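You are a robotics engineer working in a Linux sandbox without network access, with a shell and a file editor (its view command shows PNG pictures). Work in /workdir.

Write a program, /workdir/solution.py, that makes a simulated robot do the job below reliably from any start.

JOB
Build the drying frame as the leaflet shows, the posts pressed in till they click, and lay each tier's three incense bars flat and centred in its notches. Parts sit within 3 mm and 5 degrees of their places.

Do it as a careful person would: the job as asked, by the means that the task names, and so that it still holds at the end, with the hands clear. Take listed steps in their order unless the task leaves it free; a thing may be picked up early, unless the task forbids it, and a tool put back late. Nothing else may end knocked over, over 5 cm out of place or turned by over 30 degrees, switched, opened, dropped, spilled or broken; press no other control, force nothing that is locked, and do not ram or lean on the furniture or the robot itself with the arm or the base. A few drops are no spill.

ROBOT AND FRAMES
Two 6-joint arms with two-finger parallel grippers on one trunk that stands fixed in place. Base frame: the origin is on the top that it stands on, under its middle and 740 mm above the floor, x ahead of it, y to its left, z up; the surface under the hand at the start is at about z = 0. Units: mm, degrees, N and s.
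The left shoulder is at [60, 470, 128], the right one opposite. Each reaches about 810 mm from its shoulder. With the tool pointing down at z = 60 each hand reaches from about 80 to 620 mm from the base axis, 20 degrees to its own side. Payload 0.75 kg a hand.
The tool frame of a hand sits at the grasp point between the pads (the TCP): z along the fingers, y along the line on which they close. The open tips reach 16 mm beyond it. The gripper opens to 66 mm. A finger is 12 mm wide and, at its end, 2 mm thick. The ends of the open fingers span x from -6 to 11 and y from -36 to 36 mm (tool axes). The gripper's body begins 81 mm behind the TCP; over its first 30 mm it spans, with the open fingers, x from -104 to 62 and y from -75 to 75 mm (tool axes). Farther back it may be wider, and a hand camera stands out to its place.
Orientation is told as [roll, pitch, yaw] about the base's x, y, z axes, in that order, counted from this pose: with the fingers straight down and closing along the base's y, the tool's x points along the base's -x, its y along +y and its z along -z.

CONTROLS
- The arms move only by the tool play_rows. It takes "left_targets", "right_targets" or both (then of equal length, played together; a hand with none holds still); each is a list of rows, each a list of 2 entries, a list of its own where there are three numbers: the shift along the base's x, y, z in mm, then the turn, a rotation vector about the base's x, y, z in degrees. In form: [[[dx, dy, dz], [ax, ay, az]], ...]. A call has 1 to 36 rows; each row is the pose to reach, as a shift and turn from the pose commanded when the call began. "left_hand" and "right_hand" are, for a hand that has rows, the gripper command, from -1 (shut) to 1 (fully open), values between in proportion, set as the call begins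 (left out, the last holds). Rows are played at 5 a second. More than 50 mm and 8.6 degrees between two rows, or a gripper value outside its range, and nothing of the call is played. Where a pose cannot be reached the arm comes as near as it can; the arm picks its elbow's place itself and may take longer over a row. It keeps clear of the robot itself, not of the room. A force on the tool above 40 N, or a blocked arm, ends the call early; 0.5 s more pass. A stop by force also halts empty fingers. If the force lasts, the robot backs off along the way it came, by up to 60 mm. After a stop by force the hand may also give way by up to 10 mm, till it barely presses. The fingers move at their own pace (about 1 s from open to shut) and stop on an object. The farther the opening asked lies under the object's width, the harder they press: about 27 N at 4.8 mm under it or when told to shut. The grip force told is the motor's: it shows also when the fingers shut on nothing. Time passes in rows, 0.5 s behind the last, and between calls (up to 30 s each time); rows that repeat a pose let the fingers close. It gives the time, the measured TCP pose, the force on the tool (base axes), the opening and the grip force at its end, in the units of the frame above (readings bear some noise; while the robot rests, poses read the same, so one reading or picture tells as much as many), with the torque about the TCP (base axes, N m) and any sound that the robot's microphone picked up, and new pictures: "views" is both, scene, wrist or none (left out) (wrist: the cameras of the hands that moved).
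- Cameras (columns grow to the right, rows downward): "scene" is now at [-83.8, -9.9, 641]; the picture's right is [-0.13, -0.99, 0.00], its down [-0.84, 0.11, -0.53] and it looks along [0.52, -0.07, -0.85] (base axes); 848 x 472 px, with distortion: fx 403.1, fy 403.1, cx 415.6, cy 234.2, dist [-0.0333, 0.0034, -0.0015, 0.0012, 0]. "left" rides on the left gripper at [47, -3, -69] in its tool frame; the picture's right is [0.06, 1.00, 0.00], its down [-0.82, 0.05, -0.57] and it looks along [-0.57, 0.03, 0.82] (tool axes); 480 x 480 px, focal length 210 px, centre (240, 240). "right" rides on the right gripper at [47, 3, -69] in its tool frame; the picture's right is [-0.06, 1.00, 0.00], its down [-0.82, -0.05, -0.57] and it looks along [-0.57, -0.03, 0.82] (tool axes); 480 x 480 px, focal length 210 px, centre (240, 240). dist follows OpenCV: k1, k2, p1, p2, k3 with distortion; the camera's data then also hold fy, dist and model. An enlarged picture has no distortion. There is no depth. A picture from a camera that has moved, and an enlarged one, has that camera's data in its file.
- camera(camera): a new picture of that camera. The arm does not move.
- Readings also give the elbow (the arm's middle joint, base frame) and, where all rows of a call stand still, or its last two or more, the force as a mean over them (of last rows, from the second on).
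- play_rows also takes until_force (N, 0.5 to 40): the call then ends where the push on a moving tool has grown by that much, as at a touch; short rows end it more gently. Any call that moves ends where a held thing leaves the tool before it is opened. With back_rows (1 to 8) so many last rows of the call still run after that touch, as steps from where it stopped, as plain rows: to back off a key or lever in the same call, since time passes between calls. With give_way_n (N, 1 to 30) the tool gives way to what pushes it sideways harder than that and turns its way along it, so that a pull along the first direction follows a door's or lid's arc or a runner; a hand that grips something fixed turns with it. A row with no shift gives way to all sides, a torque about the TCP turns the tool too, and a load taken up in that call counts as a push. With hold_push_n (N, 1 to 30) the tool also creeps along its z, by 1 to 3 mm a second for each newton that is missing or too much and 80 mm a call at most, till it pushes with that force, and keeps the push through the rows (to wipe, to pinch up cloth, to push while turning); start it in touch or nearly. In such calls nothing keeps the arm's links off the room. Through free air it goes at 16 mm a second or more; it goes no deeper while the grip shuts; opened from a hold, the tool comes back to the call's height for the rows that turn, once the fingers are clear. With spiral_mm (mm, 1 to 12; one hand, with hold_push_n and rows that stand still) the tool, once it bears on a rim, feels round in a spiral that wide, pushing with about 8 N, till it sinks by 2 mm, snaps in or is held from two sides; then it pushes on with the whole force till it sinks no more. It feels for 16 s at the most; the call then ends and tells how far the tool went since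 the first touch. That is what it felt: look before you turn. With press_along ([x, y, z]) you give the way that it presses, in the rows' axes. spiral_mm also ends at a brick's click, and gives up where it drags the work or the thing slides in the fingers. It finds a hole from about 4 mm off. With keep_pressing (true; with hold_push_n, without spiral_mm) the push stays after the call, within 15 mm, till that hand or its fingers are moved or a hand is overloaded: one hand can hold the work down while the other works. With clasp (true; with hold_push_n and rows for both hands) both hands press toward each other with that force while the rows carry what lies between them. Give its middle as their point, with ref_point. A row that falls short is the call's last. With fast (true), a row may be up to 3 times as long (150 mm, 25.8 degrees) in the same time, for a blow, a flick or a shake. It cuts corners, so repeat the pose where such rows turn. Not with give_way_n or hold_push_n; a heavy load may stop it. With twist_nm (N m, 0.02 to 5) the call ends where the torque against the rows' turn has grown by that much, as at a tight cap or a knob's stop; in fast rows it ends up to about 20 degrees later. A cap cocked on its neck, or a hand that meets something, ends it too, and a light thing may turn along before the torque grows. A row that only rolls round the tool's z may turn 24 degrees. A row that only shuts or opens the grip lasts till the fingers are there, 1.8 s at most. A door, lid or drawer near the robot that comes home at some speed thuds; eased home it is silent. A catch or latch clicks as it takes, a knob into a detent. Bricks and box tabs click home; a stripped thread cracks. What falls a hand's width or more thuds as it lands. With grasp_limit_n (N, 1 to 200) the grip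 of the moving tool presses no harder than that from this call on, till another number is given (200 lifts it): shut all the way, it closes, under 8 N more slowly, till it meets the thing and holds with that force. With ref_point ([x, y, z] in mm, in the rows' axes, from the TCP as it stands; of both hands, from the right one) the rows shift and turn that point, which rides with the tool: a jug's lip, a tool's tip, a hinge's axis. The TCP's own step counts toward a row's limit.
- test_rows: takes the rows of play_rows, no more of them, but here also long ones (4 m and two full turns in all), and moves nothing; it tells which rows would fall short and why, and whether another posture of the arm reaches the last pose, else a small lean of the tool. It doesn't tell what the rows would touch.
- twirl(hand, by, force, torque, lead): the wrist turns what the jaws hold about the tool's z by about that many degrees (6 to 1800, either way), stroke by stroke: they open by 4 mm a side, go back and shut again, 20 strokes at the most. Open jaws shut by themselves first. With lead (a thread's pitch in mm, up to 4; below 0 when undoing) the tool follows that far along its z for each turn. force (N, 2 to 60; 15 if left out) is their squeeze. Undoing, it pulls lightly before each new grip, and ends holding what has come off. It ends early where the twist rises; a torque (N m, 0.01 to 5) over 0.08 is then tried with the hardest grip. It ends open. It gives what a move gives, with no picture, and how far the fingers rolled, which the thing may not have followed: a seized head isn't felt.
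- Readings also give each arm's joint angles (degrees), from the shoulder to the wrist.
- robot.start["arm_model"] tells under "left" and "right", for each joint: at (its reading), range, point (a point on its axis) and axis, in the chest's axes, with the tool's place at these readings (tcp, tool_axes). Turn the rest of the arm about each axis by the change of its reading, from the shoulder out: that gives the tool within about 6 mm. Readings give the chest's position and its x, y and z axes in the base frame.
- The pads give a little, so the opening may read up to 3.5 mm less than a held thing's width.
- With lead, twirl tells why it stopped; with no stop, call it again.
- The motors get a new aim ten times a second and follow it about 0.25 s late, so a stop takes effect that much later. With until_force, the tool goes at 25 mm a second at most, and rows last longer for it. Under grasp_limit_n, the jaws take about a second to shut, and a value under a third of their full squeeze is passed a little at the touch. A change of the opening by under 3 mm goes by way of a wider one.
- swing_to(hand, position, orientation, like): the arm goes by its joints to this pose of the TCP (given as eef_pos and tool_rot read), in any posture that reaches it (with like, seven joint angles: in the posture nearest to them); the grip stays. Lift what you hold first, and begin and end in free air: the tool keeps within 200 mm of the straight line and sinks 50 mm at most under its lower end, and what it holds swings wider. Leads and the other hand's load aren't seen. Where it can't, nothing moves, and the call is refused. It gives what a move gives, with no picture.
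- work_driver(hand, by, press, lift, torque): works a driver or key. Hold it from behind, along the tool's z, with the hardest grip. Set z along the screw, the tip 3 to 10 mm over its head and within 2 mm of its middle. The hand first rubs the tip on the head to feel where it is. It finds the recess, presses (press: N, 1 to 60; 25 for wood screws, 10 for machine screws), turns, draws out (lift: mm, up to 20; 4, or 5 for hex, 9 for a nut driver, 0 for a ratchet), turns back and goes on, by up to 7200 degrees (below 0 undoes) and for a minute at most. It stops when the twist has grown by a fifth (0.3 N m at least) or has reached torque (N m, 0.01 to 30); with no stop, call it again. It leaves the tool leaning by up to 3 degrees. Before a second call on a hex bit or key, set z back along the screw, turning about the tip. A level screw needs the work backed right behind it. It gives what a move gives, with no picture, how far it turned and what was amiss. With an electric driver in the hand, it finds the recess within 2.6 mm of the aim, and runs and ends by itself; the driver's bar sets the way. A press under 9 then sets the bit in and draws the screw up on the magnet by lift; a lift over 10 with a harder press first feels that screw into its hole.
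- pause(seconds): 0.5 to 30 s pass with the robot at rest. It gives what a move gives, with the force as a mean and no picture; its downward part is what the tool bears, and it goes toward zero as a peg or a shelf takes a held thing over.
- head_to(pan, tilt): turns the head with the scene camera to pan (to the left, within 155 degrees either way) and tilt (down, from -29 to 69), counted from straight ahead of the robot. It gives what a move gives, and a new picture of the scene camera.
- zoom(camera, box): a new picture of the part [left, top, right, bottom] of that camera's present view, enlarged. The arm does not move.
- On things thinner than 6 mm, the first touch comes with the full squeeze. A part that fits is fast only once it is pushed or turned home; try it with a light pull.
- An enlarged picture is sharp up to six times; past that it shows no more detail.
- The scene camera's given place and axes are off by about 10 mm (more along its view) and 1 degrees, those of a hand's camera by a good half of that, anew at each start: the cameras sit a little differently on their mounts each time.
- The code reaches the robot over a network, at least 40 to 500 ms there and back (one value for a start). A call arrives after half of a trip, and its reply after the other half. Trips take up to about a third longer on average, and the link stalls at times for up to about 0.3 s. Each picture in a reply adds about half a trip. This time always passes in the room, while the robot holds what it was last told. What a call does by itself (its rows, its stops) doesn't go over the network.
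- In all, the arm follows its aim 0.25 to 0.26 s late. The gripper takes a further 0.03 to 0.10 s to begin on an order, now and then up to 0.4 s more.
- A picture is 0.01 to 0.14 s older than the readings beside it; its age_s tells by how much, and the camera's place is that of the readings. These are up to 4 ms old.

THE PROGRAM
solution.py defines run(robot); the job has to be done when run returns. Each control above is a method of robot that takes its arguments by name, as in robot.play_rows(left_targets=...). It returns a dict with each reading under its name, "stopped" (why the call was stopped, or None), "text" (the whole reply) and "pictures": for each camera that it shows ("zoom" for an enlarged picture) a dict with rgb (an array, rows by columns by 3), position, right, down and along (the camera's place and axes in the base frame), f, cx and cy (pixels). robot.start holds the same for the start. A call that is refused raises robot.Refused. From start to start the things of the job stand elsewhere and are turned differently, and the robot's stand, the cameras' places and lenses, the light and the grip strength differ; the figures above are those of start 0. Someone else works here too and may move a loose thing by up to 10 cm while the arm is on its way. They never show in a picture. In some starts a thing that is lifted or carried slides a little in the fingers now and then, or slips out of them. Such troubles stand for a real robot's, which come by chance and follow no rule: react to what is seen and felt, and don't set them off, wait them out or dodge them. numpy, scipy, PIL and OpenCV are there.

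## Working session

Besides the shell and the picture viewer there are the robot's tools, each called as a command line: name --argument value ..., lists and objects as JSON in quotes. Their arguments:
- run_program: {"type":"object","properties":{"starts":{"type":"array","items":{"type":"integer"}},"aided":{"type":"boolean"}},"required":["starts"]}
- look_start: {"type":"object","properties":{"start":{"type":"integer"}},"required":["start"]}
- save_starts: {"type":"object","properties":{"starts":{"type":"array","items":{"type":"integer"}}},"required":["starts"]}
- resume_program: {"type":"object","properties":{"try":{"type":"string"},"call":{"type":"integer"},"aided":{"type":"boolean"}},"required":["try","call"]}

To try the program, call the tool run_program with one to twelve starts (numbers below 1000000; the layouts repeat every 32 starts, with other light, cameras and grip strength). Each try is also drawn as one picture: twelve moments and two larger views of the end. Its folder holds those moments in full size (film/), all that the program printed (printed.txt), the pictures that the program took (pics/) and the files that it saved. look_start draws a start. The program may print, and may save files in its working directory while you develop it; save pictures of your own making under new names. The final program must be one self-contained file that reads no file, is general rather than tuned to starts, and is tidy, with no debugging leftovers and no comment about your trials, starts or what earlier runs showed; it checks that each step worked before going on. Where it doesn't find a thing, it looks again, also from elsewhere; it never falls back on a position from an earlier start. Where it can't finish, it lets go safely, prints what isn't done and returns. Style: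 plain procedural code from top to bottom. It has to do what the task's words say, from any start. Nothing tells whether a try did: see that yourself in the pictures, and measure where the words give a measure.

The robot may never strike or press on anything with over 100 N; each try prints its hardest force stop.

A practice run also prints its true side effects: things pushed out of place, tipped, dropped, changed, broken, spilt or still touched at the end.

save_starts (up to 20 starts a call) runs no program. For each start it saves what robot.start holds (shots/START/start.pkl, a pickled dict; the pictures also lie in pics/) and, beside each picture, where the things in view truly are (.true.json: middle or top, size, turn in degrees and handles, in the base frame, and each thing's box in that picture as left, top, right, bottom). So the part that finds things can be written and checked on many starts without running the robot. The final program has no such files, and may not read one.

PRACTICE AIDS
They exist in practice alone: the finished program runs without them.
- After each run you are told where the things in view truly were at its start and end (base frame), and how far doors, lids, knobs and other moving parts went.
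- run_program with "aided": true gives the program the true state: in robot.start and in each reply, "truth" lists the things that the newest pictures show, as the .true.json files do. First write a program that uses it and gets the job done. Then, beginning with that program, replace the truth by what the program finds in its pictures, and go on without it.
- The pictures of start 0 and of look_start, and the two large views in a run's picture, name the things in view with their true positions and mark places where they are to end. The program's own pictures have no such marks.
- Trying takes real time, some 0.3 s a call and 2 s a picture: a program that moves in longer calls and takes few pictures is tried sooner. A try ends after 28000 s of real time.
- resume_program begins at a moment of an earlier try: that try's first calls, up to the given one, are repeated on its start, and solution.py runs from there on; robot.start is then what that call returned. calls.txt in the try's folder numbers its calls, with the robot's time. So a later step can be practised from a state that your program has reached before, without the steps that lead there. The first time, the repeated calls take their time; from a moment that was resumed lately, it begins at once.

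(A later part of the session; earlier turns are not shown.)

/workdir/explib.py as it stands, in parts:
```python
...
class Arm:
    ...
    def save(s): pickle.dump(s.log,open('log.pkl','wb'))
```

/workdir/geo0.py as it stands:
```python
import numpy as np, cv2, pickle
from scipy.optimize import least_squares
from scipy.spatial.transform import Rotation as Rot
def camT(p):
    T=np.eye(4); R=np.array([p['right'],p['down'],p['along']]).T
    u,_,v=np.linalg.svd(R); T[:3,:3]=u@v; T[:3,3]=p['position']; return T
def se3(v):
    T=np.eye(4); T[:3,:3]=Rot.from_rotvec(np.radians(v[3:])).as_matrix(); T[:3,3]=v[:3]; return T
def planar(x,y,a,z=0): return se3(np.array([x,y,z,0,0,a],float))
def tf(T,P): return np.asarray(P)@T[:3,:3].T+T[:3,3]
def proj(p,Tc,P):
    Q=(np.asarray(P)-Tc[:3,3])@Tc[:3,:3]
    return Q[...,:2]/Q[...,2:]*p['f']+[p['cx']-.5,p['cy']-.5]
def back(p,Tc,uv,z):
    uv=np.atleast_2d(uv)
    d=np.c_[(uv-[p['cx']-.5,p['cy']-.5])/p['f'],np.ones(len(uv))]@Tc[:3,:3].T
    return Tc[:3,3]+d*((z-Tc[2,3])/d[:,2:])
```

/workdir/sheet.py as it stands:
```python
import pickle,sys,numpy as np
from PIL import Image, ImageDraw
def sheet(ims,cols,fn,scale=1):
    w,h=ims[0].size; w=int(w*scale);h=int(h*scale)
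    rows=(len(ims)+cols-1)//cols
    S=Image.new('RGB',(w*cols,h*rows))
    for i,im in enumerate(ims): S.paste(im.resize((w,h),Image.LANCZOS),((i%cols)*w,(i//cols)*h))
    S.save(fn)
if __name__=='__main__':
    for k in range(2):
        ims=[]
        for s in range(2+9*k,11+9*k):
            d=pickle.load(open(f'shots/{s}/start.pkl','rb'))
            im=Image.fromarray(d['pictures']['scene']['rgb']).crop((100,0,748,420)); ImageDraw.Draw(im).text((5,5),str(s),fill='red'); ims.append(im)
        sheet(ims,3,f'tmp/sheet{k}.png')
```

View /workdir/tmp/a.png

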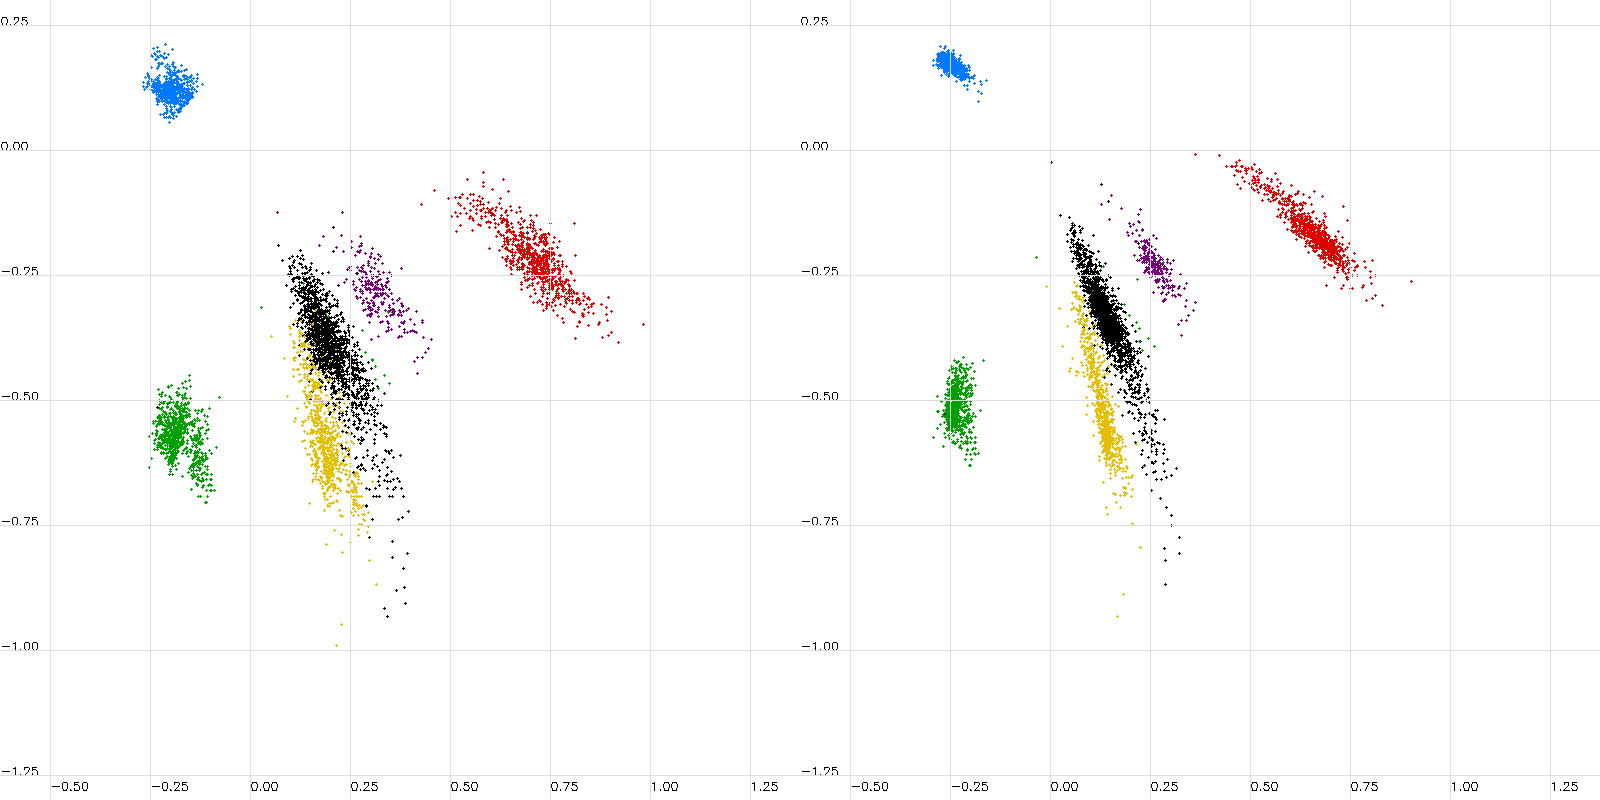

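```bash
cd /workdir; cat > vis0.py <<'E'
from kin0 import *
inv=np.linalg.inv
def unit(v):
    v=np.asarray(v,float); return v/np.maximum(np.linalg.norm(v,axis=-1,keepdims=True),1e-9)
HUES={'table':(110,180),'green':(-140,-90),'yellow':(-90,-68.5),'wood':(-68.5,-52),'brown':(-52,-29),'red':(-29,5)}
KINDS=['other']+list(HUES)+['dark']
def make_view(pic,cast=None):
    rgb=pic['rgb'].astype(np.float32)
    lg=np.log(cv2.GaussianBlur(rgb,(0,0),0.8)+4)
    a,b=lg[...,0]-lg[...,1],lg[...,2]-lg[...,1]
    if cast is None:
        blue=(b-a>0.22)&(lg[...,1]>3.7)
        cast=np.array([np.median(a[blue])+0.2,np.median(b[blue])-0.12]) if blue.sum()>500 else np.zeros(2)
    a,b=a-cast[0],b-cast[1]
    hue,sat=np.degrees(np.arctan2(b,a)),np.hypot(a,b)
    lab=np.zeros(a.shape,np.uint8)
    for k,(lo,hi) in HUES.items(): lab[(hue>=lo)&(hue<hi)&(sat>(0.08 if k=='table' else 0.2))]=KINDS.index(k)
    lab[(lg.mean(-1)<4.05)&(sat<0.17)]=KINDS.index('dark')
    s=cv2.GaussianBlur(rgb,(0,0),0.6); m=s.mean(-1)
    feat=np.dstack([0.6*m,1.5*(s[...,0]-s[...,1]),1.5*(s[...,2]-s[...,1])])
    return dict(rgb=pic['rgb'],feat=feat,lab=lab,f=pic['f'],cx=pic['cx'],cy=pic['cy'],T=camT(pic),cast=cast)
def seg(a,b,n1,n2,step=3.,w=1.):
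    a,b=np.array(a,float),np.array(b,float); L=np.linalg.norm(b-a); n=max(1,round(L/step))
    p=a+(b-a)*((np.arange(n)+.5)/n)[:,None]
    return np.c_[p,np.tile(np.r_[(b-a)/L,n1,n2,w],(n,1))]
def prism(prof,hw,step=3.):
    """outline of a profile (x,z), counter-clockwise, drawn out to +-hw along y"""
    prof=np.array(prof,float); d=unit(np.roll(prof,-1,0)-prof); nr=np.c_[d[:,1],0*d[:,0],-d[:,0]]; out=[]
    for i,(x,z) in enumerate(prof):
        x2,z2=prof[(i+1)%len(prof)]
        if np.hypot(x2-x,z2-z)>step*.9:
            for s in(-1,1): out.append(seg([x,s*hw,z],[x2,s*hw,z2],nr[i],[0,s,0],step))
        if d[i-1,0]*d[i,1]-d[i-1,1]*d[i,0]>0: out.append(seg([x,-hw,z],[x,hw,z],nr[i-1],nr[i],step))
    return np.vstack(out)
def block(l,w,h,step=3.): return prism([(-l/2,0),(l/2,0),(l/2,h),(-l/2,h)],w/2,step)
def ring(x,y,z,r,n1,n2,n=20,w=1.):
    a=(np.arange(n)+.5)*2*np.pi/n; c,s=np.cos(a),np.sin(a); o=np.ones(n)
    return np.c_[x+r*c,y+r*s,z*o,-s,c,0*o,n1[0]*c,n1[0]*s,n1[1]*o,n2[0]*c,n2[0]*s,n2[1]*o,w*o]
def base_edges(hx=63,hy=60,r=6.2,dz=1.5):
    return np.vstack([block(172,200,24,4)]+[ring(a*hx,b*hy,24-dz,r,(-.7,.7),(-.7,.7)) for a in(-1,1) for b in(-1,1)])
def visible(view,Tc,T,E,boxes=()):
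    P=tf(T,E[:,:3]); d=Tc[:3,3]-P; u=unit(d)@T[:3,:3]
    f1,f2=(u*E[:,6:9]).sum(1),(u*E[:,9:12]).sum(1)
    ok=(np.maximum(f1,f2)>0.03)&(-d@Tc[:3,2]>15)
    w=np.where(np.minimum(f1,f2)>0.03,0.5,1.)*E[:,12]
    uv=proj(view,Tc,P); h,wd=view['lab'].shape
    ok&=(uv>3).all(1)&(uv<[wd-4,h-4]).all(1)
    for B,half in boxes:
        o=(P-B[:3,3])@B[:3,:3]; r=d@B[:3,:3]; r[np.abs(r)<1e-9]=1e-9
        t1,t2=(-half-o)/r,(half-o)/r
        lo,hi=np.minimum(t1,t2).max(1),np.maximum(t1,t2).min(1)
        ok&=~((lo<hi)&(hi>0)&(lo<1))
    return E[ok],w[ok]
def match(view,Tc,T,E,reach):
    P=tf(T,E[:,:3]); uv=proj(view,Tc,P); t=unit(proj(view,Tc,P+0.2*E[:,3:6]@T[:3,:3].T)-uv); n=t[:,::-1]*[1,-1]
    s=np.arange(-reach-1.5,reach+1.51,0.5)
    g=uv[:,None]+n[:,None]*s[:,None]
    prof=sum(cv2.remap(view['feat'],(g+t[:,None]*k).astype(np.float32),None,cv2.INTER_LINEAR,borderMode=cv2.BORDER_REPLICATE) for k in(-1.2,0,1.2))/3
    G=np.linalg.norm(prof[:,4:]-prof[:,:-4],axis=2); s=s[2:-2]
    peak=(G[:,1:-1]>=G[:,:-2])&(G[:,1:-1]>G[:,2:])
    k=np.argmax(peak*np.sqrt(G[:,1:-1])*np.exp(-.5*(s[1:-1]/reach)**2),1)+1; i=np.arange(len(E))
    a,b,c=G[i,k-1],G[i,k],G[i,k+1]
    off=s[k]+0.25*np.clip((a-c)/np.minimum(a-2*b+c,-1e-6),-1,1)
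    w=peak[i,k-1]*np.clip((b-3)/12,0,1)
    return uv+n*off[:,None],n,w
def fit(scene,sigma,reaches=(8,4,2.5),x0=None,noise=1.0):
    """scene(x)->list of (view,Tc,T,edges,boxes)"""
    sigma=np.array(sigma,float); x=np.zeros(len(sigma)) if x0 is None else np.array(x0,float)
    for reach in reaches:
        M=[]
        for view,Tc,T,E,boxes in scene(x):
            E,w=visible(view,Tc,T,E,boxes)
            if len(E): uv,n,q=match(view,Tc,T,E,reach); M.append((E[:,:3],uv,n,w*q,w))
            else: M.append((E[:,:3],np.zeros((0,2)),np.zeros((0,2)),w,w))
        def res(x): return np.concatenate([((proj(s[0],s[1],tf(s[2],m[0]))-m[1])*m[2]).sum(1) for s,m in zip(scene(x),M)])
        W=np.concatenate([m[3] for m in M]); r=res(x)
        J=np.array([(res(x+1e-3*e)-r)*1e3 for e in np.eye(len(x))]).T
        d=np.zeros(len(x))
        for c in reach*np.array([1,.6,.4,.3,.25,.25]):
            w=W/(1+((r+J@d)/c)**2)**2/max(noise,reach/2)**2
            H=J.T@(J*w[:,None])+np.diag(sigma**-2)
            d=-np.linalg.solve(H,J.T@(w*r)+x/sigma**2)
        x=x+d
    r=res(x); k=np.cumsum([len(m[0]) for m in M])[:-1]
    good=[((np.abs(a)<1.2)*m[3]).sum()/max(m[4].sum(),1) for a,m in zip(np.split(r,k),M)]
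    return x,dict(good=good,n=[len(m[0]) for m in M],sd=np.sqrt(np.diag(inv(H))),M=M,r=np.split(r,k),H=H)
def draw(items,info=None,scale=1):
    ims={}
    for i,(view,Tc,T,E,boxes) in enumerate(items):
        if id(view) not in ims: ims[id(view)]=cv2.resize(view['rgb'],None,fx=scale,fy=scale,interpolation=cv2.INTER_CUBIC)
        im=ims[id(view)]
        P=info['M'][i][0] if info else visible(view,Tc,T,E,boxes)[0][:,:3]
        for j,u in enumerate((proj(view,Tc,tf(T,P))+.5)*scale-.5):
            c=(0,255,0) if not info or (abs(info['r'][i][j])<1.2 and info['M'][i][3][j]>.2) else (255,0,255)
            cv2.circle(im,(int(u[0]*8),int(u[1]*8)),6,c,-1,cv2.LINE_AA,3)
    return list(ims.values())
def coarse_cam(view,Tc,T):
    a=np.linspace(-1,1,13); e=np.r_[np.c_[a,a*0+1],np.c_[a,a*0-1],np.c_[a*0+1,a],np.c_[a*0-1,a]]
    sc=np.zeros(len(KINDS)); sc[KINDS.index('brown')]=1; sc[KINDS.index('table')]=-1
    S=cv2.GaussianBlur(sc[view['lab']].astype(np.float32),(0,0),2)
    P=np.r_[np.c_[e*[80,94],np.full(len(e),24)],np.c_[e*[94,108],np.full(len(e),24)]]; sg=np.repeat([1,-1],len(e))
    Q=tf(inv(Tc)@T,P); g=np.arange(-10,10.1,1)
    V=np.array(np.meshgrid(g,g,g[2:-2:2])).reshape(3,-1).T
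    q=np.einsum('kji,nj->kni',Rot.from_rotvec(V,degrees=True).as_matrix(),Q)
    uv=(q[...,:2]/np.maximum(q[...,2:],1)*view['f']+[view['cx'],view['cy']]).astype(np.float32)
    s=cv2.remap(S,uv,None,cv2.INTER_LINEAR)@sg-0.01*(V**2).sum(1)
    return V[np.argmax(s)]
E
cat > t1.py <<'E'
from vis0 import *
from sheet import *
import sys
np.set_printoptions(precision=2,suppress=True,linewidth=170)
BE=base_edges(); out={}
for s in (0,3,7):
    L=pickle.load(open(f'runs/006_start{s}/log.pkl','rb'))
    b=[t for t in L[0][1]['truth'] if 'base' in t['name']][0]; B=planar(*b['centre'][:2],b['yaw']+90)
    ims=[];out[s]=[]
    for tag,r,last,cmd,qc in L:
        if not tag.startswith('cal'): continue
        h=tag[3:]; v=make_view(r['pictures'][h])
        x0=np.r_[0,0,0,coarse_cam(v,v['T'],B)]
        sc=lambda x:[(v,v['T']@se3(x),B,BE,())]
        x,info=fit(sc,[30]*3+[10]*3,(12,8,5,3,2.5,2),x0)
        if s==0: print(h,x,'%.2f'%info['good'][0],info['n'],info['sd'][[0,2,3]])
        out[s].append((h,last,v['T'],v['T']@se3(x),info['good'][0],info['H'],cmd[h],qc[h]))
        ims.append(Image.fromarray(draw(sc(x),info)[0]))
    if s==0: sheet(ims[::4][:8],4,'tmp/a.png')
pickle.dump(out,open('tmp/cal.pkl','wb'))
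E
time python3 t1.py
```

```text
right [-10.62   6.55  -5.64   6.58  -0.27  -0.37] 0.88 [328] [2.4  1.93 0.33]
right [-8.14 -2.6   6.86 -2.16  2.54 -1.13] 0.78 [331] [1.44 1.73 0.3 ]
right [-8.86 -9.68  8.69 -2.11  3.64  0.66] 0.83 [295] [1.   1.38 0.26]
right [-9.74 -4.47 -1.61  3.18  3.6   1.32] 0.90 [266] [2.3  1.32 0.38]
right [ 0.79 -9.78  2.07  5.68 -0.44  1.51] 0.91 [306] [2.05 0.87 0.21]
right [ 5.85 -5.91  1.54 -2.59  0.22 -3.06] 0.82 [313] [1.32 0.35 0.24]
right [ 1.65  0.57 -0.59 -1.66 -0.8  -3.16] 0.81 [359] [1.99 0.7  0.3 ]
right [-15.93  -3.06  -5.63   4.     1.01  -2.15] 0.78 [325] [1.17 0.89 0.17]
right [-10.21  -0.74  -4.32   4.75   1.77  -0.29] 0.80 [266] [2.84 1.02 0.42]
right [-8.51 -9.79 12.1  -3.03  2.13 -0.6 ] 0.82 [281] [1.4  1.11 0.27]
right [ 4.05 -6.83 -0.52 -3.82 -0.75 -0.54] 0.88 [328] [1.5  0.37 0.19]
right [ 4.97 -6.34  1.99 -2.56 -2.29 -2.63] 0.85 [323] [1.36 0.3  0.27]
right [-6.51 -0.3  -1.76  5.15  1.45  1.31] 1.00 [266] [2.09 1.41 0.41]
right [-6.43 -0.93 -2.51  4.98  1.67  2.34] 0.77 [321] [1.64 1.43 0.39]
right [ 1.51  2.83  1.92  4.45 -3.87 -0.24] 0.92 [266] [1.72 0.96 0.26]
right [-5.06 -4.29 -4.    3.38 -1.63 -1.44] 0.77 [375] [2.02 0.83 0.28]
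right [ 5.28 -7.97 -1.48 -4.08 -0.68 -0.98] 0.85 [319] [1.87 0.59 0.2 ]
right [-5.69 -3.06  6.49 -2.65  1.61 -0.51] 0.80 [374] [1.31 1.43 0.24]
right [ 3.09  1.04  5.18  1.05 -3.76 -2.72] 0.82 [305] [1.24 0.54 0.52]
right [ -4.07 -12.25  13.63  -4.26   0.19   0.59] 0.82 [321] [1.87 1.51 0.24]
right [ -4.24 -14.62  -0.19  -3.09   1.88   3.97] 0.79 [324] [1.28 1.06 0.39]
right [-6.43 -8.34  4.07  0.2   3.76  1.49] 1.00 [266] [2.21 1.24 0.39]
left [11.35  4.77 -2.56  1.35  0.1   1.47] 0.77 [357] [1.42 0.82 0.3 ]
left [ 1.99  1.43  1.71 -1.11 -2.55 -0.07] 0.89 [328] [1.77 1.05 0.24]
left [-7.05 -1.05  3.23 -1.67 -1.03  0.01] 0.91 [318] [1.34 1.59 0.29]
left [ 2.91  4.14 -1.74 -1.07 -0.03  1.78] 1.00 [251] [2.55 1.61 0.41]
left [-6.14  1.84  2.96 -1.42 -0.32  0.01] 0.68 [318] [2.44 2.22 0.26]
left [14.86  1.77 -3.1   1.36 -0.26  0.47] 0.86 [362] [0.79 0.55 0.26]
left [ 6.9  26.02 -2.33  5.29 -0.13  1.76] 0.67 [371] [2.39 1.21 0.9 ]
left [ 2.89 -0.4  -3.43 -0.74 -2.89 -0.01] 0.87 [359] [1.81 1.57 0.28]
left [ 7.73  2.07 -8.09  1.21 -2.11 -0.06] 0.71 [373] [2.54 0.79 0.48]
left [ 1.68  5.83 -2.35 -0.43  0.44  1.19] 0.93 [321] [1.36 0.88 0.23]
left [ 3.34 -3.18  0.37 -1.25 -2.54  0.52] 0.65 [328] [3.17 1.14 0.57]
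left [ 1.74  8.55 -0.93  0.25  0.43  1.27] 0.89 [313] [2.11 1.32 0.22]
left [-6.51 -3.56  2.36 -1.78 -0.87  0.09] 0.66 [321] [2.37 1.53 0.28]
left [ 1.65 17.57 15.64  3.06 -1.19 -0.14] 0.55 [361] [1.77 0.61 0.22]
left [ 4.7  -0.57 -3.91 -0.08 -2.98 -0.13] 0.71 [355] [2.29 2.12 0.29]
left [ 1.51 15.67 16.92  1.99 -1.09  0.1 ] 0.64 [309] [2.66 1.21 0.22]
left [ 9.16 29.73 17.54  3.33 -2.72 -0.47] 0.58 [305] [3.11 1.   0.26]
left [ 6.31  9.82 -4.66  1.26 -0.21  1.55] 0.78 [321] [2.5  1.62 0.32]
left [-2.06 -0.29  0.13 -1.85 -1.53 -0.23] 0.90 [305] [1.13 0.75 0.2 ]
left [ 6.36 11.44 -5.75  2.66  0.45  1.66] 0.71 [371] [2.42 0.77 0.46]
left [15.08  4.63 -6.39  1.78 -1.31  0.68] 0.81 [366] [1.52 1.23 0.34]
left [ 7.89  1.36 -8.99  0.83 -1.78 -0.32] 0.73 [364] [1.83 0.63 0.3 ]
real	0m26.985s
user	0m26.773s
sys	0m0.514s
```

View /workdir/tmp/a.png

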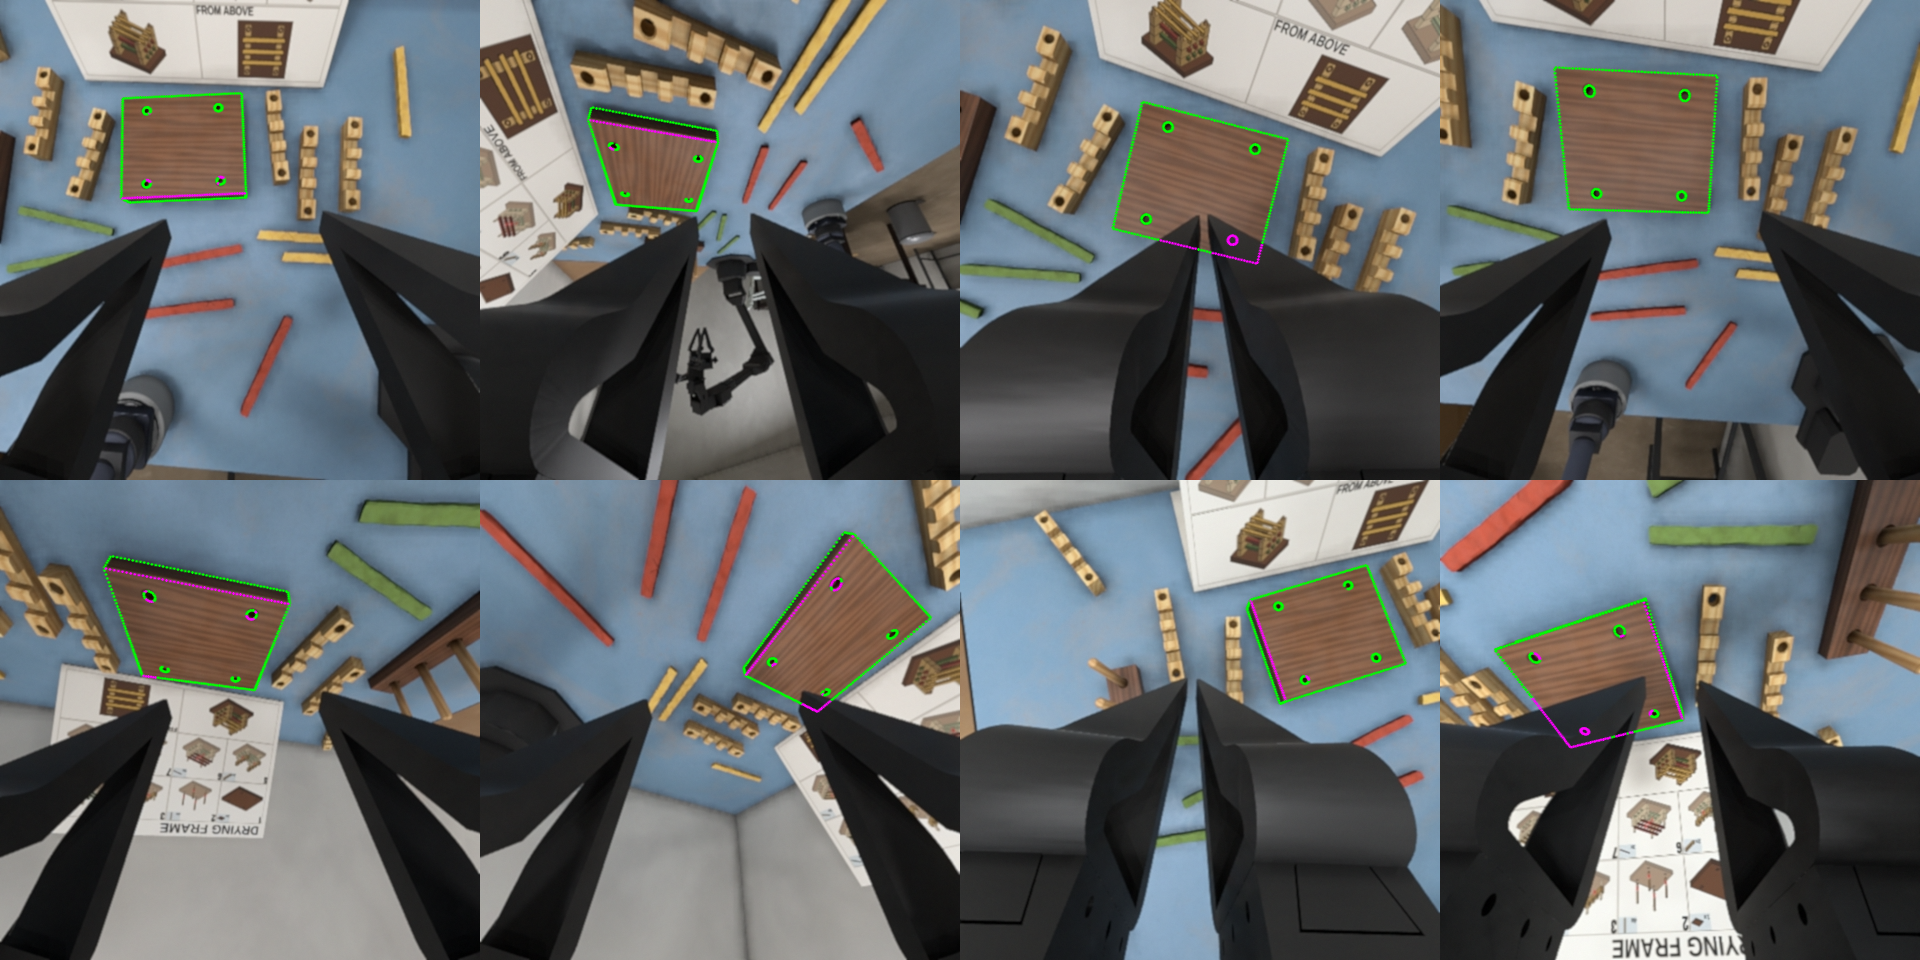

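```bash
cd /workdir; cat > t2.py <<'E'
from vis0 import *
from sheet import *
np.set_printoptions(precision=2,suppress=True,linewidth=170)
def geofit(views,T0s,mk,g0,gs,cs,reaches=(10,6,4,3,2,2),boxes=lambda g:(),x0=None):
    """camera pose per view (6) + shared geometry; mk(g)->edges with fixed sample count"""
    g0=np.array(g0,float); n=len(views); x=np.zeros(6*n+len(g0)) if x0 is None else x0; sig=np.r_[np.tile(cs,n),gs]
    for reach in reaches:
        E=mk(g0+x[6*n:]); E=np.c_[E,np.arange(len(E))]; M=[]
        for i,v in enumerate(views):
            T=T0s[i]@se3(x[6*i:6*i+6]); bx=[(T@B,h) for B,h in boxes(g0+x[6*n:])]
            e,w=visible(v,v['T'],T,E,bx); uv,nn,q=match(v,v['T'],T,e,reach); M.append((e[:,-1].astype(int),uv,nn,w*q))
        def res(x):
            E=mk(g0+x[6*n:])
            return np.concatenate([((proj(v,v['T'],tf(T0s[i]@se3(x[6*i:6*i+6]),E[m[0],:3]))-m[1])*m[2]).sum(1)*np.sqrt(m[3]) for i,(v,m) in enumerate(zip(views,M))]+[x/sig])
        r=least_squares(res,x,loss='cauchy',f_scale=reach/3); x=r.x
    sd=np.sqrt(np.diag(inv(r.jac.T@r.jac)))
    print('geo',g0+x[6*n:],'sd',sd[6*n:],'medres',np.median(np.abs(r.fun)))
    return x,[(v,v['T'],T0s[i]@se3(x[6*i:6*i+6]),mk(g0+x[6*n:]),[(T0s[i]@se3(x[6*i:6*i+6])@B,h) for B,h in boxes(g0+x[6*n:])]) for i,v in enumerate(views)]
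if __name__=='__main__':
    views=[];T0=[]
    L=pickle.load(open('runs/004_start0/log.pkl','rb'))
    views.append(make_view(L[1][1]['pictures']['zoom']));T0.append(planar(423,-32,6))
    for s in (0,3,7):
        L=pickle.load(open(f'runs/006_start{s}/log.pkl','rb'))
        b=[t for t in L[0][1]['truth'] if 'base' in t['name']][0]
        views.append(make_view(L[2][1]['pictures']['zoom']));T0.append(planar(*b['centre'][:2],b['yaw']+90))
    for i,v in enumerate(views):
        v['T']=v['T']@se3(np.r_[0,0,0,coarse_cam(v,v['T'],T0[i])])
        x,info=fit(lambda x:[(v,v['T'],T0[i]@se3(x),base_edges(),())],[30]*3+[3]*3,(25,18,12,8,5)); T0[i]=T0[i]@se3(x)
    B0=block(172,200,24,4)
    def mk(g):
        E=B0.copy(); E[:,2]=24-(24-E[:,2])*g[0]/24; E[:,0]*=g[6]/172
        return np.vstack([E]+[ring(a*g[1],b*g[2],24-g[4],g[3],(-.7,.7),(-.7,.7),30) for a in(-1,1) for b in(-1,1)]+[ring(a*g[1],b*g[2],24,g[5],(0,1),(0,1),30) for a in(-1,1) for b in(-1,1)])
    x,it=geofit(views,T0,mk,[20,63,60,5.8,1.8,7.8,172],[5,3,3,2,2,2,3],[30]*3+[3]*3,(6,4,3,2,2))
    print(x[:24].reshape(-1,6))
    ims=draw(it,scale=2); Image.fromarray(ims[0][400:950,200:1400]).save('tmp/a.png')
E
python3 t2.py
```

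```text
geo [ 21.24  62.79  60.06   6.16   1.48   5.63 171.14] sd [0.14 0.15 0.05 0.04 0.09 0.08 0.38] medres 0.11200110663867346
[[ 0.1   0.01  0.06  0.04 -0.39  0.02]
 [-0.35  0.05  0.3   0.08 -0.39  0.05]
 [-0.13 -0.02  0.11 -0.03 -0.35 -0.02]
 [-1.06  0.07  0.25  0.15 -1.24  0.12]]
```

View /workdir/tmp/a.png

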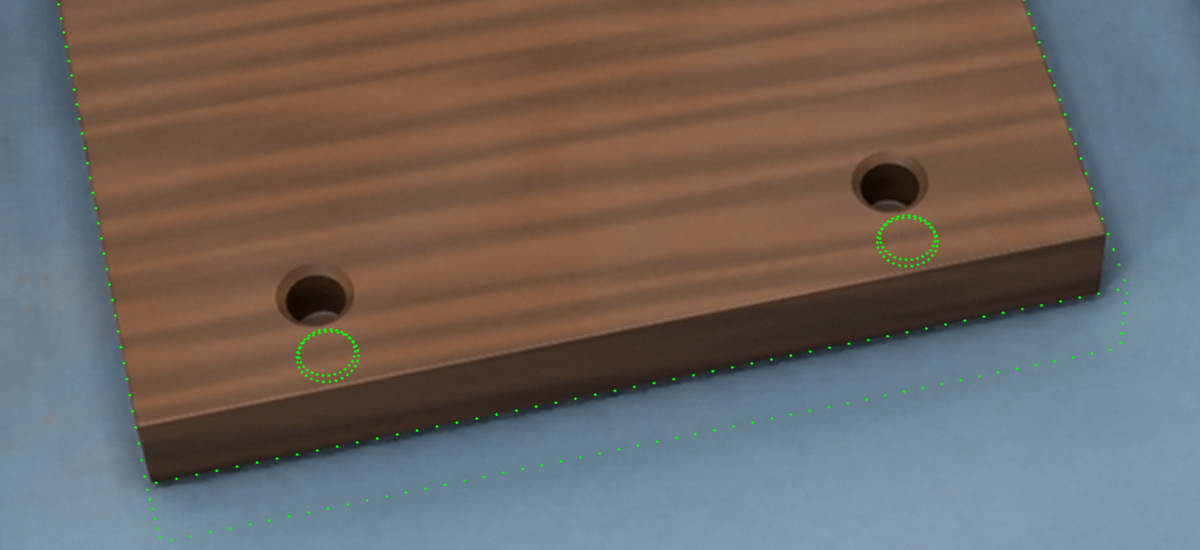

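```bash
cd /workdir; python3 - <<'E'
s=open('vis0.py').read()
a=s.index('def visible('); b=s.index('def fit(')
s=s[:a]+'''def own_map(view,kind):
    if kind not in view:
        ks={'wood':['wood','yellow'],'yellow':['wood','yellow']}.get(kind,[kind])
        view[kind]=cv2.GaussianBlur(np.isin(view['lab'],[KINDS.index(k) for k in ks]).astype(np.float32),(0,0),0.8)
    return view[kind]
def visible(view,Tc,T,E,boxes=()):
    P=tf(T,E[:,:3]); d=Tc[:3,3]-P; u=unit(d)@T[:3,:3]
    f1,f2=(u*E[:,6:9]).sum(1),(u*E[:,9:12]).sum(1)
    ok=(np.maximum(f1,f2)>0.03)&(-d@Tc[:3,2]>15)
    uv=proj(view,Tc,P); h,wd=view['lab'].shape
    ok&=(uv>3).all(1)&(uv<[wd-4,h-4]).all(1)
    for B,half in boxes:
        o=(P-B[:3,3])@B[:3,:3]; r=d@B[:3,:3]; r[np.abs(r)<1e-9]=1e-9
        t1,t2=(-half-o)/r,(half-o)/r
        lo,hi=np.minimum(t1,t2).max(1),np.maximum(t1,t2).min(1)
        ok&=~((lo<hi)&(hi>0)&(lo<1))
    return E[ok],(np.minimum(f1,f2)<0.03)[ok]
def frame(view,Tc,T,E):
    P=tf(T,E[:,:3]); uv=proj(view,Tc,P); t=unit(proj(view,Tc,P+0.2*E[:,3:6]@T[:3,:3].T)-uv); n=t[:,::-1]*[1,-1]
    out=proj(view,Tc,P+0.2*(E[:,6:9]+E[:,9:12])@T[:3,:3].T)-uv
    return uv,t,n*np.where((out*n).sum(1)<0,-1,1)[:,None]
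def samp(img,g): return cv2.remap(img,g.astype(np.float32),None,cv2.INTER_LINEAR,borderMode=cv2.BORDER_REPLICATE)
def match(view,Tc,T,E,sil,kind,reach):
    uv,t,n=frame(view,Tc,T,E)
    s=np.arange(-reach-1.5,reach+1.51,0.5)
    g=uv[:,None]+n[:,None]*s[:,None]
    prof=sum(samp(view['feat'],g+t[:,None]*k) for k in(-1.2,0,1.2))/3
    G=np.linalg.norm(prof[:,4:]-prof[:,:-4],axis=2); s=s[2:-2]; g=g[:,3:-3]
    own=own_map(view,kind); a,b=samp(own,g-3*n[:,None]),samp(own,g+3*n[:,None])
    like=np.where(sil[:,None],(0.1+0.9*a)*(1-0.6*b),0.05+0.45*a*b)
    peak=(G[:,1:-1]>=G[:,:-2])&(G[:,1:-1]>G[:,2:])
    k=np.argmax(peak*like*np.sqrt(G[:,1:-1])*np.exp(-.5*(s[1:-1]/reach)**2),1)+1; i=np.arange(len(E))
    a,b,c=G[i,k-1],G[i,k],G[i,k+1]
    off=s[k]+0.25*np.clip((a-c)/np.minimum(a-2*b+c,-1e-6),-1,1)
    w=peak[i,k-1]*np.clip((b-3)/12,0,1)*like[i,k-1]*E[:,12]
    return uv+n*off[:,None],n,w
def coarse(scene,x0,grid,sigma,d=3):
    """grid: {index:(range,step)}"""
    x0=np.array(x0,float); idx=list(grid)
    D=np.array(np.meshgrid(*[np.arange(-r,r+1e-6,s) for r,s in grid.values()])).reshape(len(idx),-1).T
    score=-0.5*(((x0[idx]+D)/np.array(sigma)[idx])**2).sum(1)
    moved=[scene(x0+1e-2*np.eye(len(x0))[i]) for i in idx]
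    for k,(view,Tc,T,E,kind,boxes) in enumerate(scene(x0)):
        E,sil=visible(view,Tc,T,E,boxes); E=E[sil]; E=E[::max(1,len(E)//100)]
        if not len(E): continue
        uv,t,n=frame(view,Tc,T,E)
        J=np.array([(proj(view,m[k][1],tf(m[k][2],E[:,:3]))-uv)*100 for m in moved])
        g=uv+np.tensordot(D,J,1); own=cv2.GaussianBlur(own_map(view,kind),(0,0),d/2)
        score+=(samp(own,g-d*n)-samp(own,g+d*n)).sum(1)
    x0[idx]+=D[np.argmax(score)]
    return x0
'''+s[b:]
s=s.replace("for view,Tc,T,E,boxes in scene(x):\n            E,w=visible(view,Tc,T,E,boxes)\n            if len(E): uv,n,q=match(view,Tc,T,E,reach); M.append((E[:,:3],uv,n,w*q,w))",
"for view,Tc,T,E,kind,boxes in scene(x):\n            E,sil=visible(view,Tc,T,E,boxes); w=np.where(sil,1,.5)*E[:,12]\n            if len(E): uv,n,q=match(view,Tc,T,E,sil,kind,reach); M.append((E[:,:3],uv,n,q,w))")
s=s.replace("(view,Tc,T,E,boxes) in enumerate(items)","(view,Tc,T,E,kind,boxes) in enumerate(items)").replace("info['M'][i][3][j]>.2","info['M'][i][3][j]>.1")
s=s[:s.index('def coarse_cam')]
open('vis0.py','w').write(s)
s=open('t2.py').read()
s=s.replace("def geofit(views,T0s,mk,","def geofit(views,T0s,kind,mk,").replace("e,w=visible(v,v['T'],T,E,bx); uv,nn,q=match(v,v['T'],T,e,reach); M.append((e[:,-1].astype(int),uv,nn,w*q))","e,sil=visible(v,v['T'],T,E,bx); uv,nn,q=match(v,v['T'],T,e,sil,kind,reach); M.append((e[:,-1].astype(int),uv,nn,q))").replace("mk(g0+x[6*n:]),[(T0s","mk(g0+x[6*n:]),kind,[(T0s")
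a=s.index("        v['T']=v['T']@se3"); b=s.index("    B0=")
s=s[:a]+"""        sc=lambda x:[(v,v['T'],T0[i]@se3(x),base_edges(),'brown',())]; sg=[30]*3+[3]*3
        x,info=fit(sc,sg,(10,8,5,3),coarse(sc,np.zeros(6),{0:(30,2),1:(30,2),2:(20,5)},sg,5)); T0[i]=T0[i]@se3(x); print(x,info['good'])
"""+s[b:]
s=s.replace("geofit(views,T0,mk,[20,63,60,5.8,1.8,7.8,172],[5,3,3,2,2,2,3],[30]*3+[3]*3,(6,4,3,2,2))","geofit(views,T0,'brown',mk,[24,63,60,5.8,1.8,7.8,172],[5,3,3,2,2,2,3],[30]*3+[3]*3,(4,3,2,2,1.5))")
open('t2.py','w').write(s)
E
python3 t2.py
```

```text
[ 14.29  -1.72 -17.84  -0.32   0.8    0.07] [np.float64(0.8277594575143996)]
[ 14.3   -1.74 -17.82  -0.31   0.79   0.07] [np.float64(0.828818644114903)]
[4.62 4.91 1.16 0.85 0.   0.25] [np.float64(0.8166171654265643)]
[ 12.8   14.68 -11.12   0.44   0.93   0.76] [np.float64(0.8202392941030068)]
geo [ 21.28  63.14  60.1    6.16   1.68   7.84 171.99] sd [0.13 0.14 0.04 0.04 0.08 0.05 0.36] medres 0.10288869446312475
[[-0.92  0.02  0.06  0.07 -0.89  0.06]
 [-0.93  0.02  0.08  0.07 -0.89  0.06]
 [ 0.09  0.   -0.02  0.01  0.03  0.  ]
 [-0.92  0.02  0.12  0.09 -0.89  0.07]]
```

View /workdir/tmp/a.png

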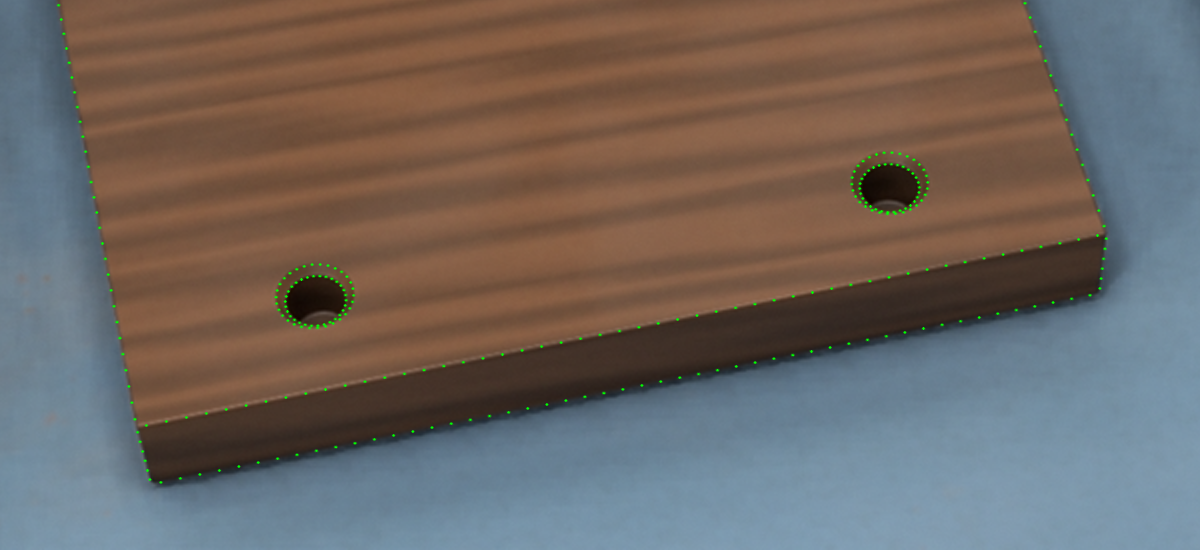

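```bash
cd /workdir; sed -i 's/return np.vstack(\[block(172,200,24,4)\]+\[ring(a\*hx,b\*hy,24-dz,r,(-.7,.7),(-.7,.7))/return np.vstack([prism([(-86,3),(86,3),(86,24),(-86,24)],100,4)]+[ring(a*hx,b*hy,24-dz,r,(-.7,.7),(-.7,.7))/; s/r=6.2,dz=1.5/r=6.17,dz=1.7/' vis0.py
cat > t3.py <<'E'
from t2 import *
L=pickle.load(open('runs/004_start0/log.pkl','rb'))
print([(i,e[0],list(e[1]['pictures'])) for i,e in enumerate(L)])
vb=make_view(L[1][1]['pictures']['zoom']); B=planar(423,-32,6)
sc=lambda x:[(vb,vb['T']@se3(x),B,base_edges(),'brown',())]; sg=[30]*3+[3]*3
x,info=fit(sc,sg,(10,8,5,3,2),coarse(sc,np.zeros(6),{2:(30,10),3:(2,.15),4:(2,.15)},sg,5)); Tc=vb['T']@se3(x); print(x,info['good'])
def railprof(p,nw,nd,cx,cz):
    pr=[(-74,0),(74,0),(74,28)]
    for c in (p,0,-p): pr+=[(c+nw+cx,28),(c+nw,28-cz),(c+nw,28-nd),(c-nw,28-nd),(c-nw,28-cz),(c-nw-cx,28)]
    return pr+[(-74,28)]
def fixed_prism(prof,hw):
    prof=np.array(prof,float); d=unit(np.roll(prof,-1,0)-prof); nr=np.c_[d[:,1],0*d[:,0],-d[:,0]]; out=[]
    for i,(x,z) in enumerate(prof):
        x2,z2=prof[(i+1)%len(prof)]; l=np.hypot(x2-x,z2-z); n=40 if i==0 else 6
        for s in(-1,1): out.append(seg([x,s*hw,z],[x2,s*hw,z2],nr[i],[0,s,0],l/n))
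        out.append(seg([x,-hw,z],[x,hw,z],nr[i-1],nr[i],hw/5))
    return np.vstack(out)
def mk(g):
    return np.vstack([fixed_prism(railprof(*g[:5]),g[9])]+[ring(a*g[5],0,28-g[7],g[6],(-.7,.7),(-.7,.7),30) for a in(-1,1)]+[ring(a*g[5],0,28,g[8],(0,1),(0,1),30) for a in(-1,1)])
def boxes(g):
    p,nw,nd,cx,cz=g[:5]; e=.3
    return [(planar(0,0,0,(28-nd)/2),np.array([74,11,(28-nd)/2])-e)]+[(planar(s*p/2,0,0,13.5),np.array([p/2-nw-cx/2,11,13.5])-e) for s in(-1,1)]+[(planar(s*(74+p+nw+cx/2)/2,0,0,13.5),np.array([(74-p-nw-cx/2)/2,11,13.5])-e) for s in(-1,1)]
g0=[33,9,12,2,3,63,6.6,1.3,7.9,11]
views=[];T0=[]
for i,R in ((3,(401,122,-10)),(3,(467,212,-1)),(4,(448,-185,9)),(4,(391,-238,1)),(4,(409,-308,0))):
    v=make_view(L[i][1]['pictures']['zoom']); v['T']=Tc; T=planar(*R)
    sc=lambda x:[(v,v['T'],T@se3(x),mk(g0),'wood',[(T@se3(x)@b,h) for b,h in boxes(g0)])]; sg=[10,10,2,1,1,3]
    x,info=fit(sc,sg,(5,3),coarse(sc,np.zeros(6),{0:(10,1),1:(10,1),5:(3,1)},sg)); print(x,info['good']); views.append(v);T0.append(T@se3(x))
for i,R in ((11,(391,-238,1)),(11,(448,-185,9)),(12,(391,-238,1)),(12,(448,-185,9))):
    v=make_view(list(L[i][1]['pictures'].values())[0]); T=planar(*R)
    if i==11:
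        sc=lambda x:[(v,v['T']@se3(x),planar(*R),mk(g0),'wood',[(planar(*R)@b,h) for b,h in boxes(g0)]) for R in ((391,-238,1),(448,-185,9),(409,-308,0))]; sg=[10,10,10,5,5,5]
        x,info=fit(sc,sg,(8,5,3,2),coarse(sc,np.zeros(6),{2:(15,5),3:(8,1),4:(8,1),5:(6,1.5)},sg)); print(x,info['good']); Th=v['T']@se3(x)
    v['T']=Th; views.append(v);T0.append(T)
x,it=geofit(views,T0,'wood',mk,g0,[3,3,3,2,2,2,2,2,2,1],[10,10,5,1,1,3],(5,4,3,2,2,1.5),boxes)
ims=draw(it,scale=2); sheet([Image.fromarray(ims[7][:640]),Image.fromarray(ims[3][:640+200,600:1560][200:])],2,'tmp/a.png')
E
python3 t3.py
```

```text
[(0, 'scene', ['scene']), (1, 'z', ['zoom']), (2, 'z', ['zoom']), (3, 'z', ['zoom']), (4, 'z', ['zoom']), (5, 'z', ['zoom']), (6, 'z', ['zoom']), (7, 'z', ['zoom']), (8, 'rail', ['right']), (9, 'z', ['zoom']), (10, 'z', ['zoom']), (11, 'rail', ['right']), (12, 'z', ['zoom']), (13, 'base', ['right']), (14, 'posts', ['scene', 'left']), (15, 'posts', ['scene', 'left']), (16, 'posts', ['scene', 'left'])]
[  2.47  -0.42 -22.19  -0.17  -0.1    0.22] [np.float64(0.9782359126198794)]
[-0.19  0.47 -0.17  0.69 -0.92 -0.65] [np.float64(0.726394854779278)]
[ 0.56  1.04 -0.68  0.71 -0.91 -0.26] [np.float64(0.7214078131282132)]
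[ 1.02 -0.74 -0.17 -0.93 -0.93  0.46] [np.float64(0.6924199648705202)]
[ 0.36 -1.29 -0.19 -0.87 -0.99  0.06] [np.float64(0.6757053304674014)]
[ 1.61 -0.95 -0.43 -0.99 -1.01  0.5 ] [np.float64(0.6534638477467178)]
[ -2.49 -10.8    2.7   -2.43   3.33   0.75] [np.float64(0.5880805117004357), np.float64(0.7441260558194839), np.float64(0.44263553700154334)]
[ -2.49 -10.8    2.7   -2.43   3.33   0.75] [np.float64(0.5880805117004357), np.float64(0.7441260558194839), np.float64(0.44263553700154334)]
geo [33.64  8.84 13.01  2.75  3.11 62.21  6.41  1.3   6.14 10.86] sd [0.04 0.04 0.1  0.07 0.08 0.06 0.04 0.09 0.07 0.02] medres 0.15239560708576572
```

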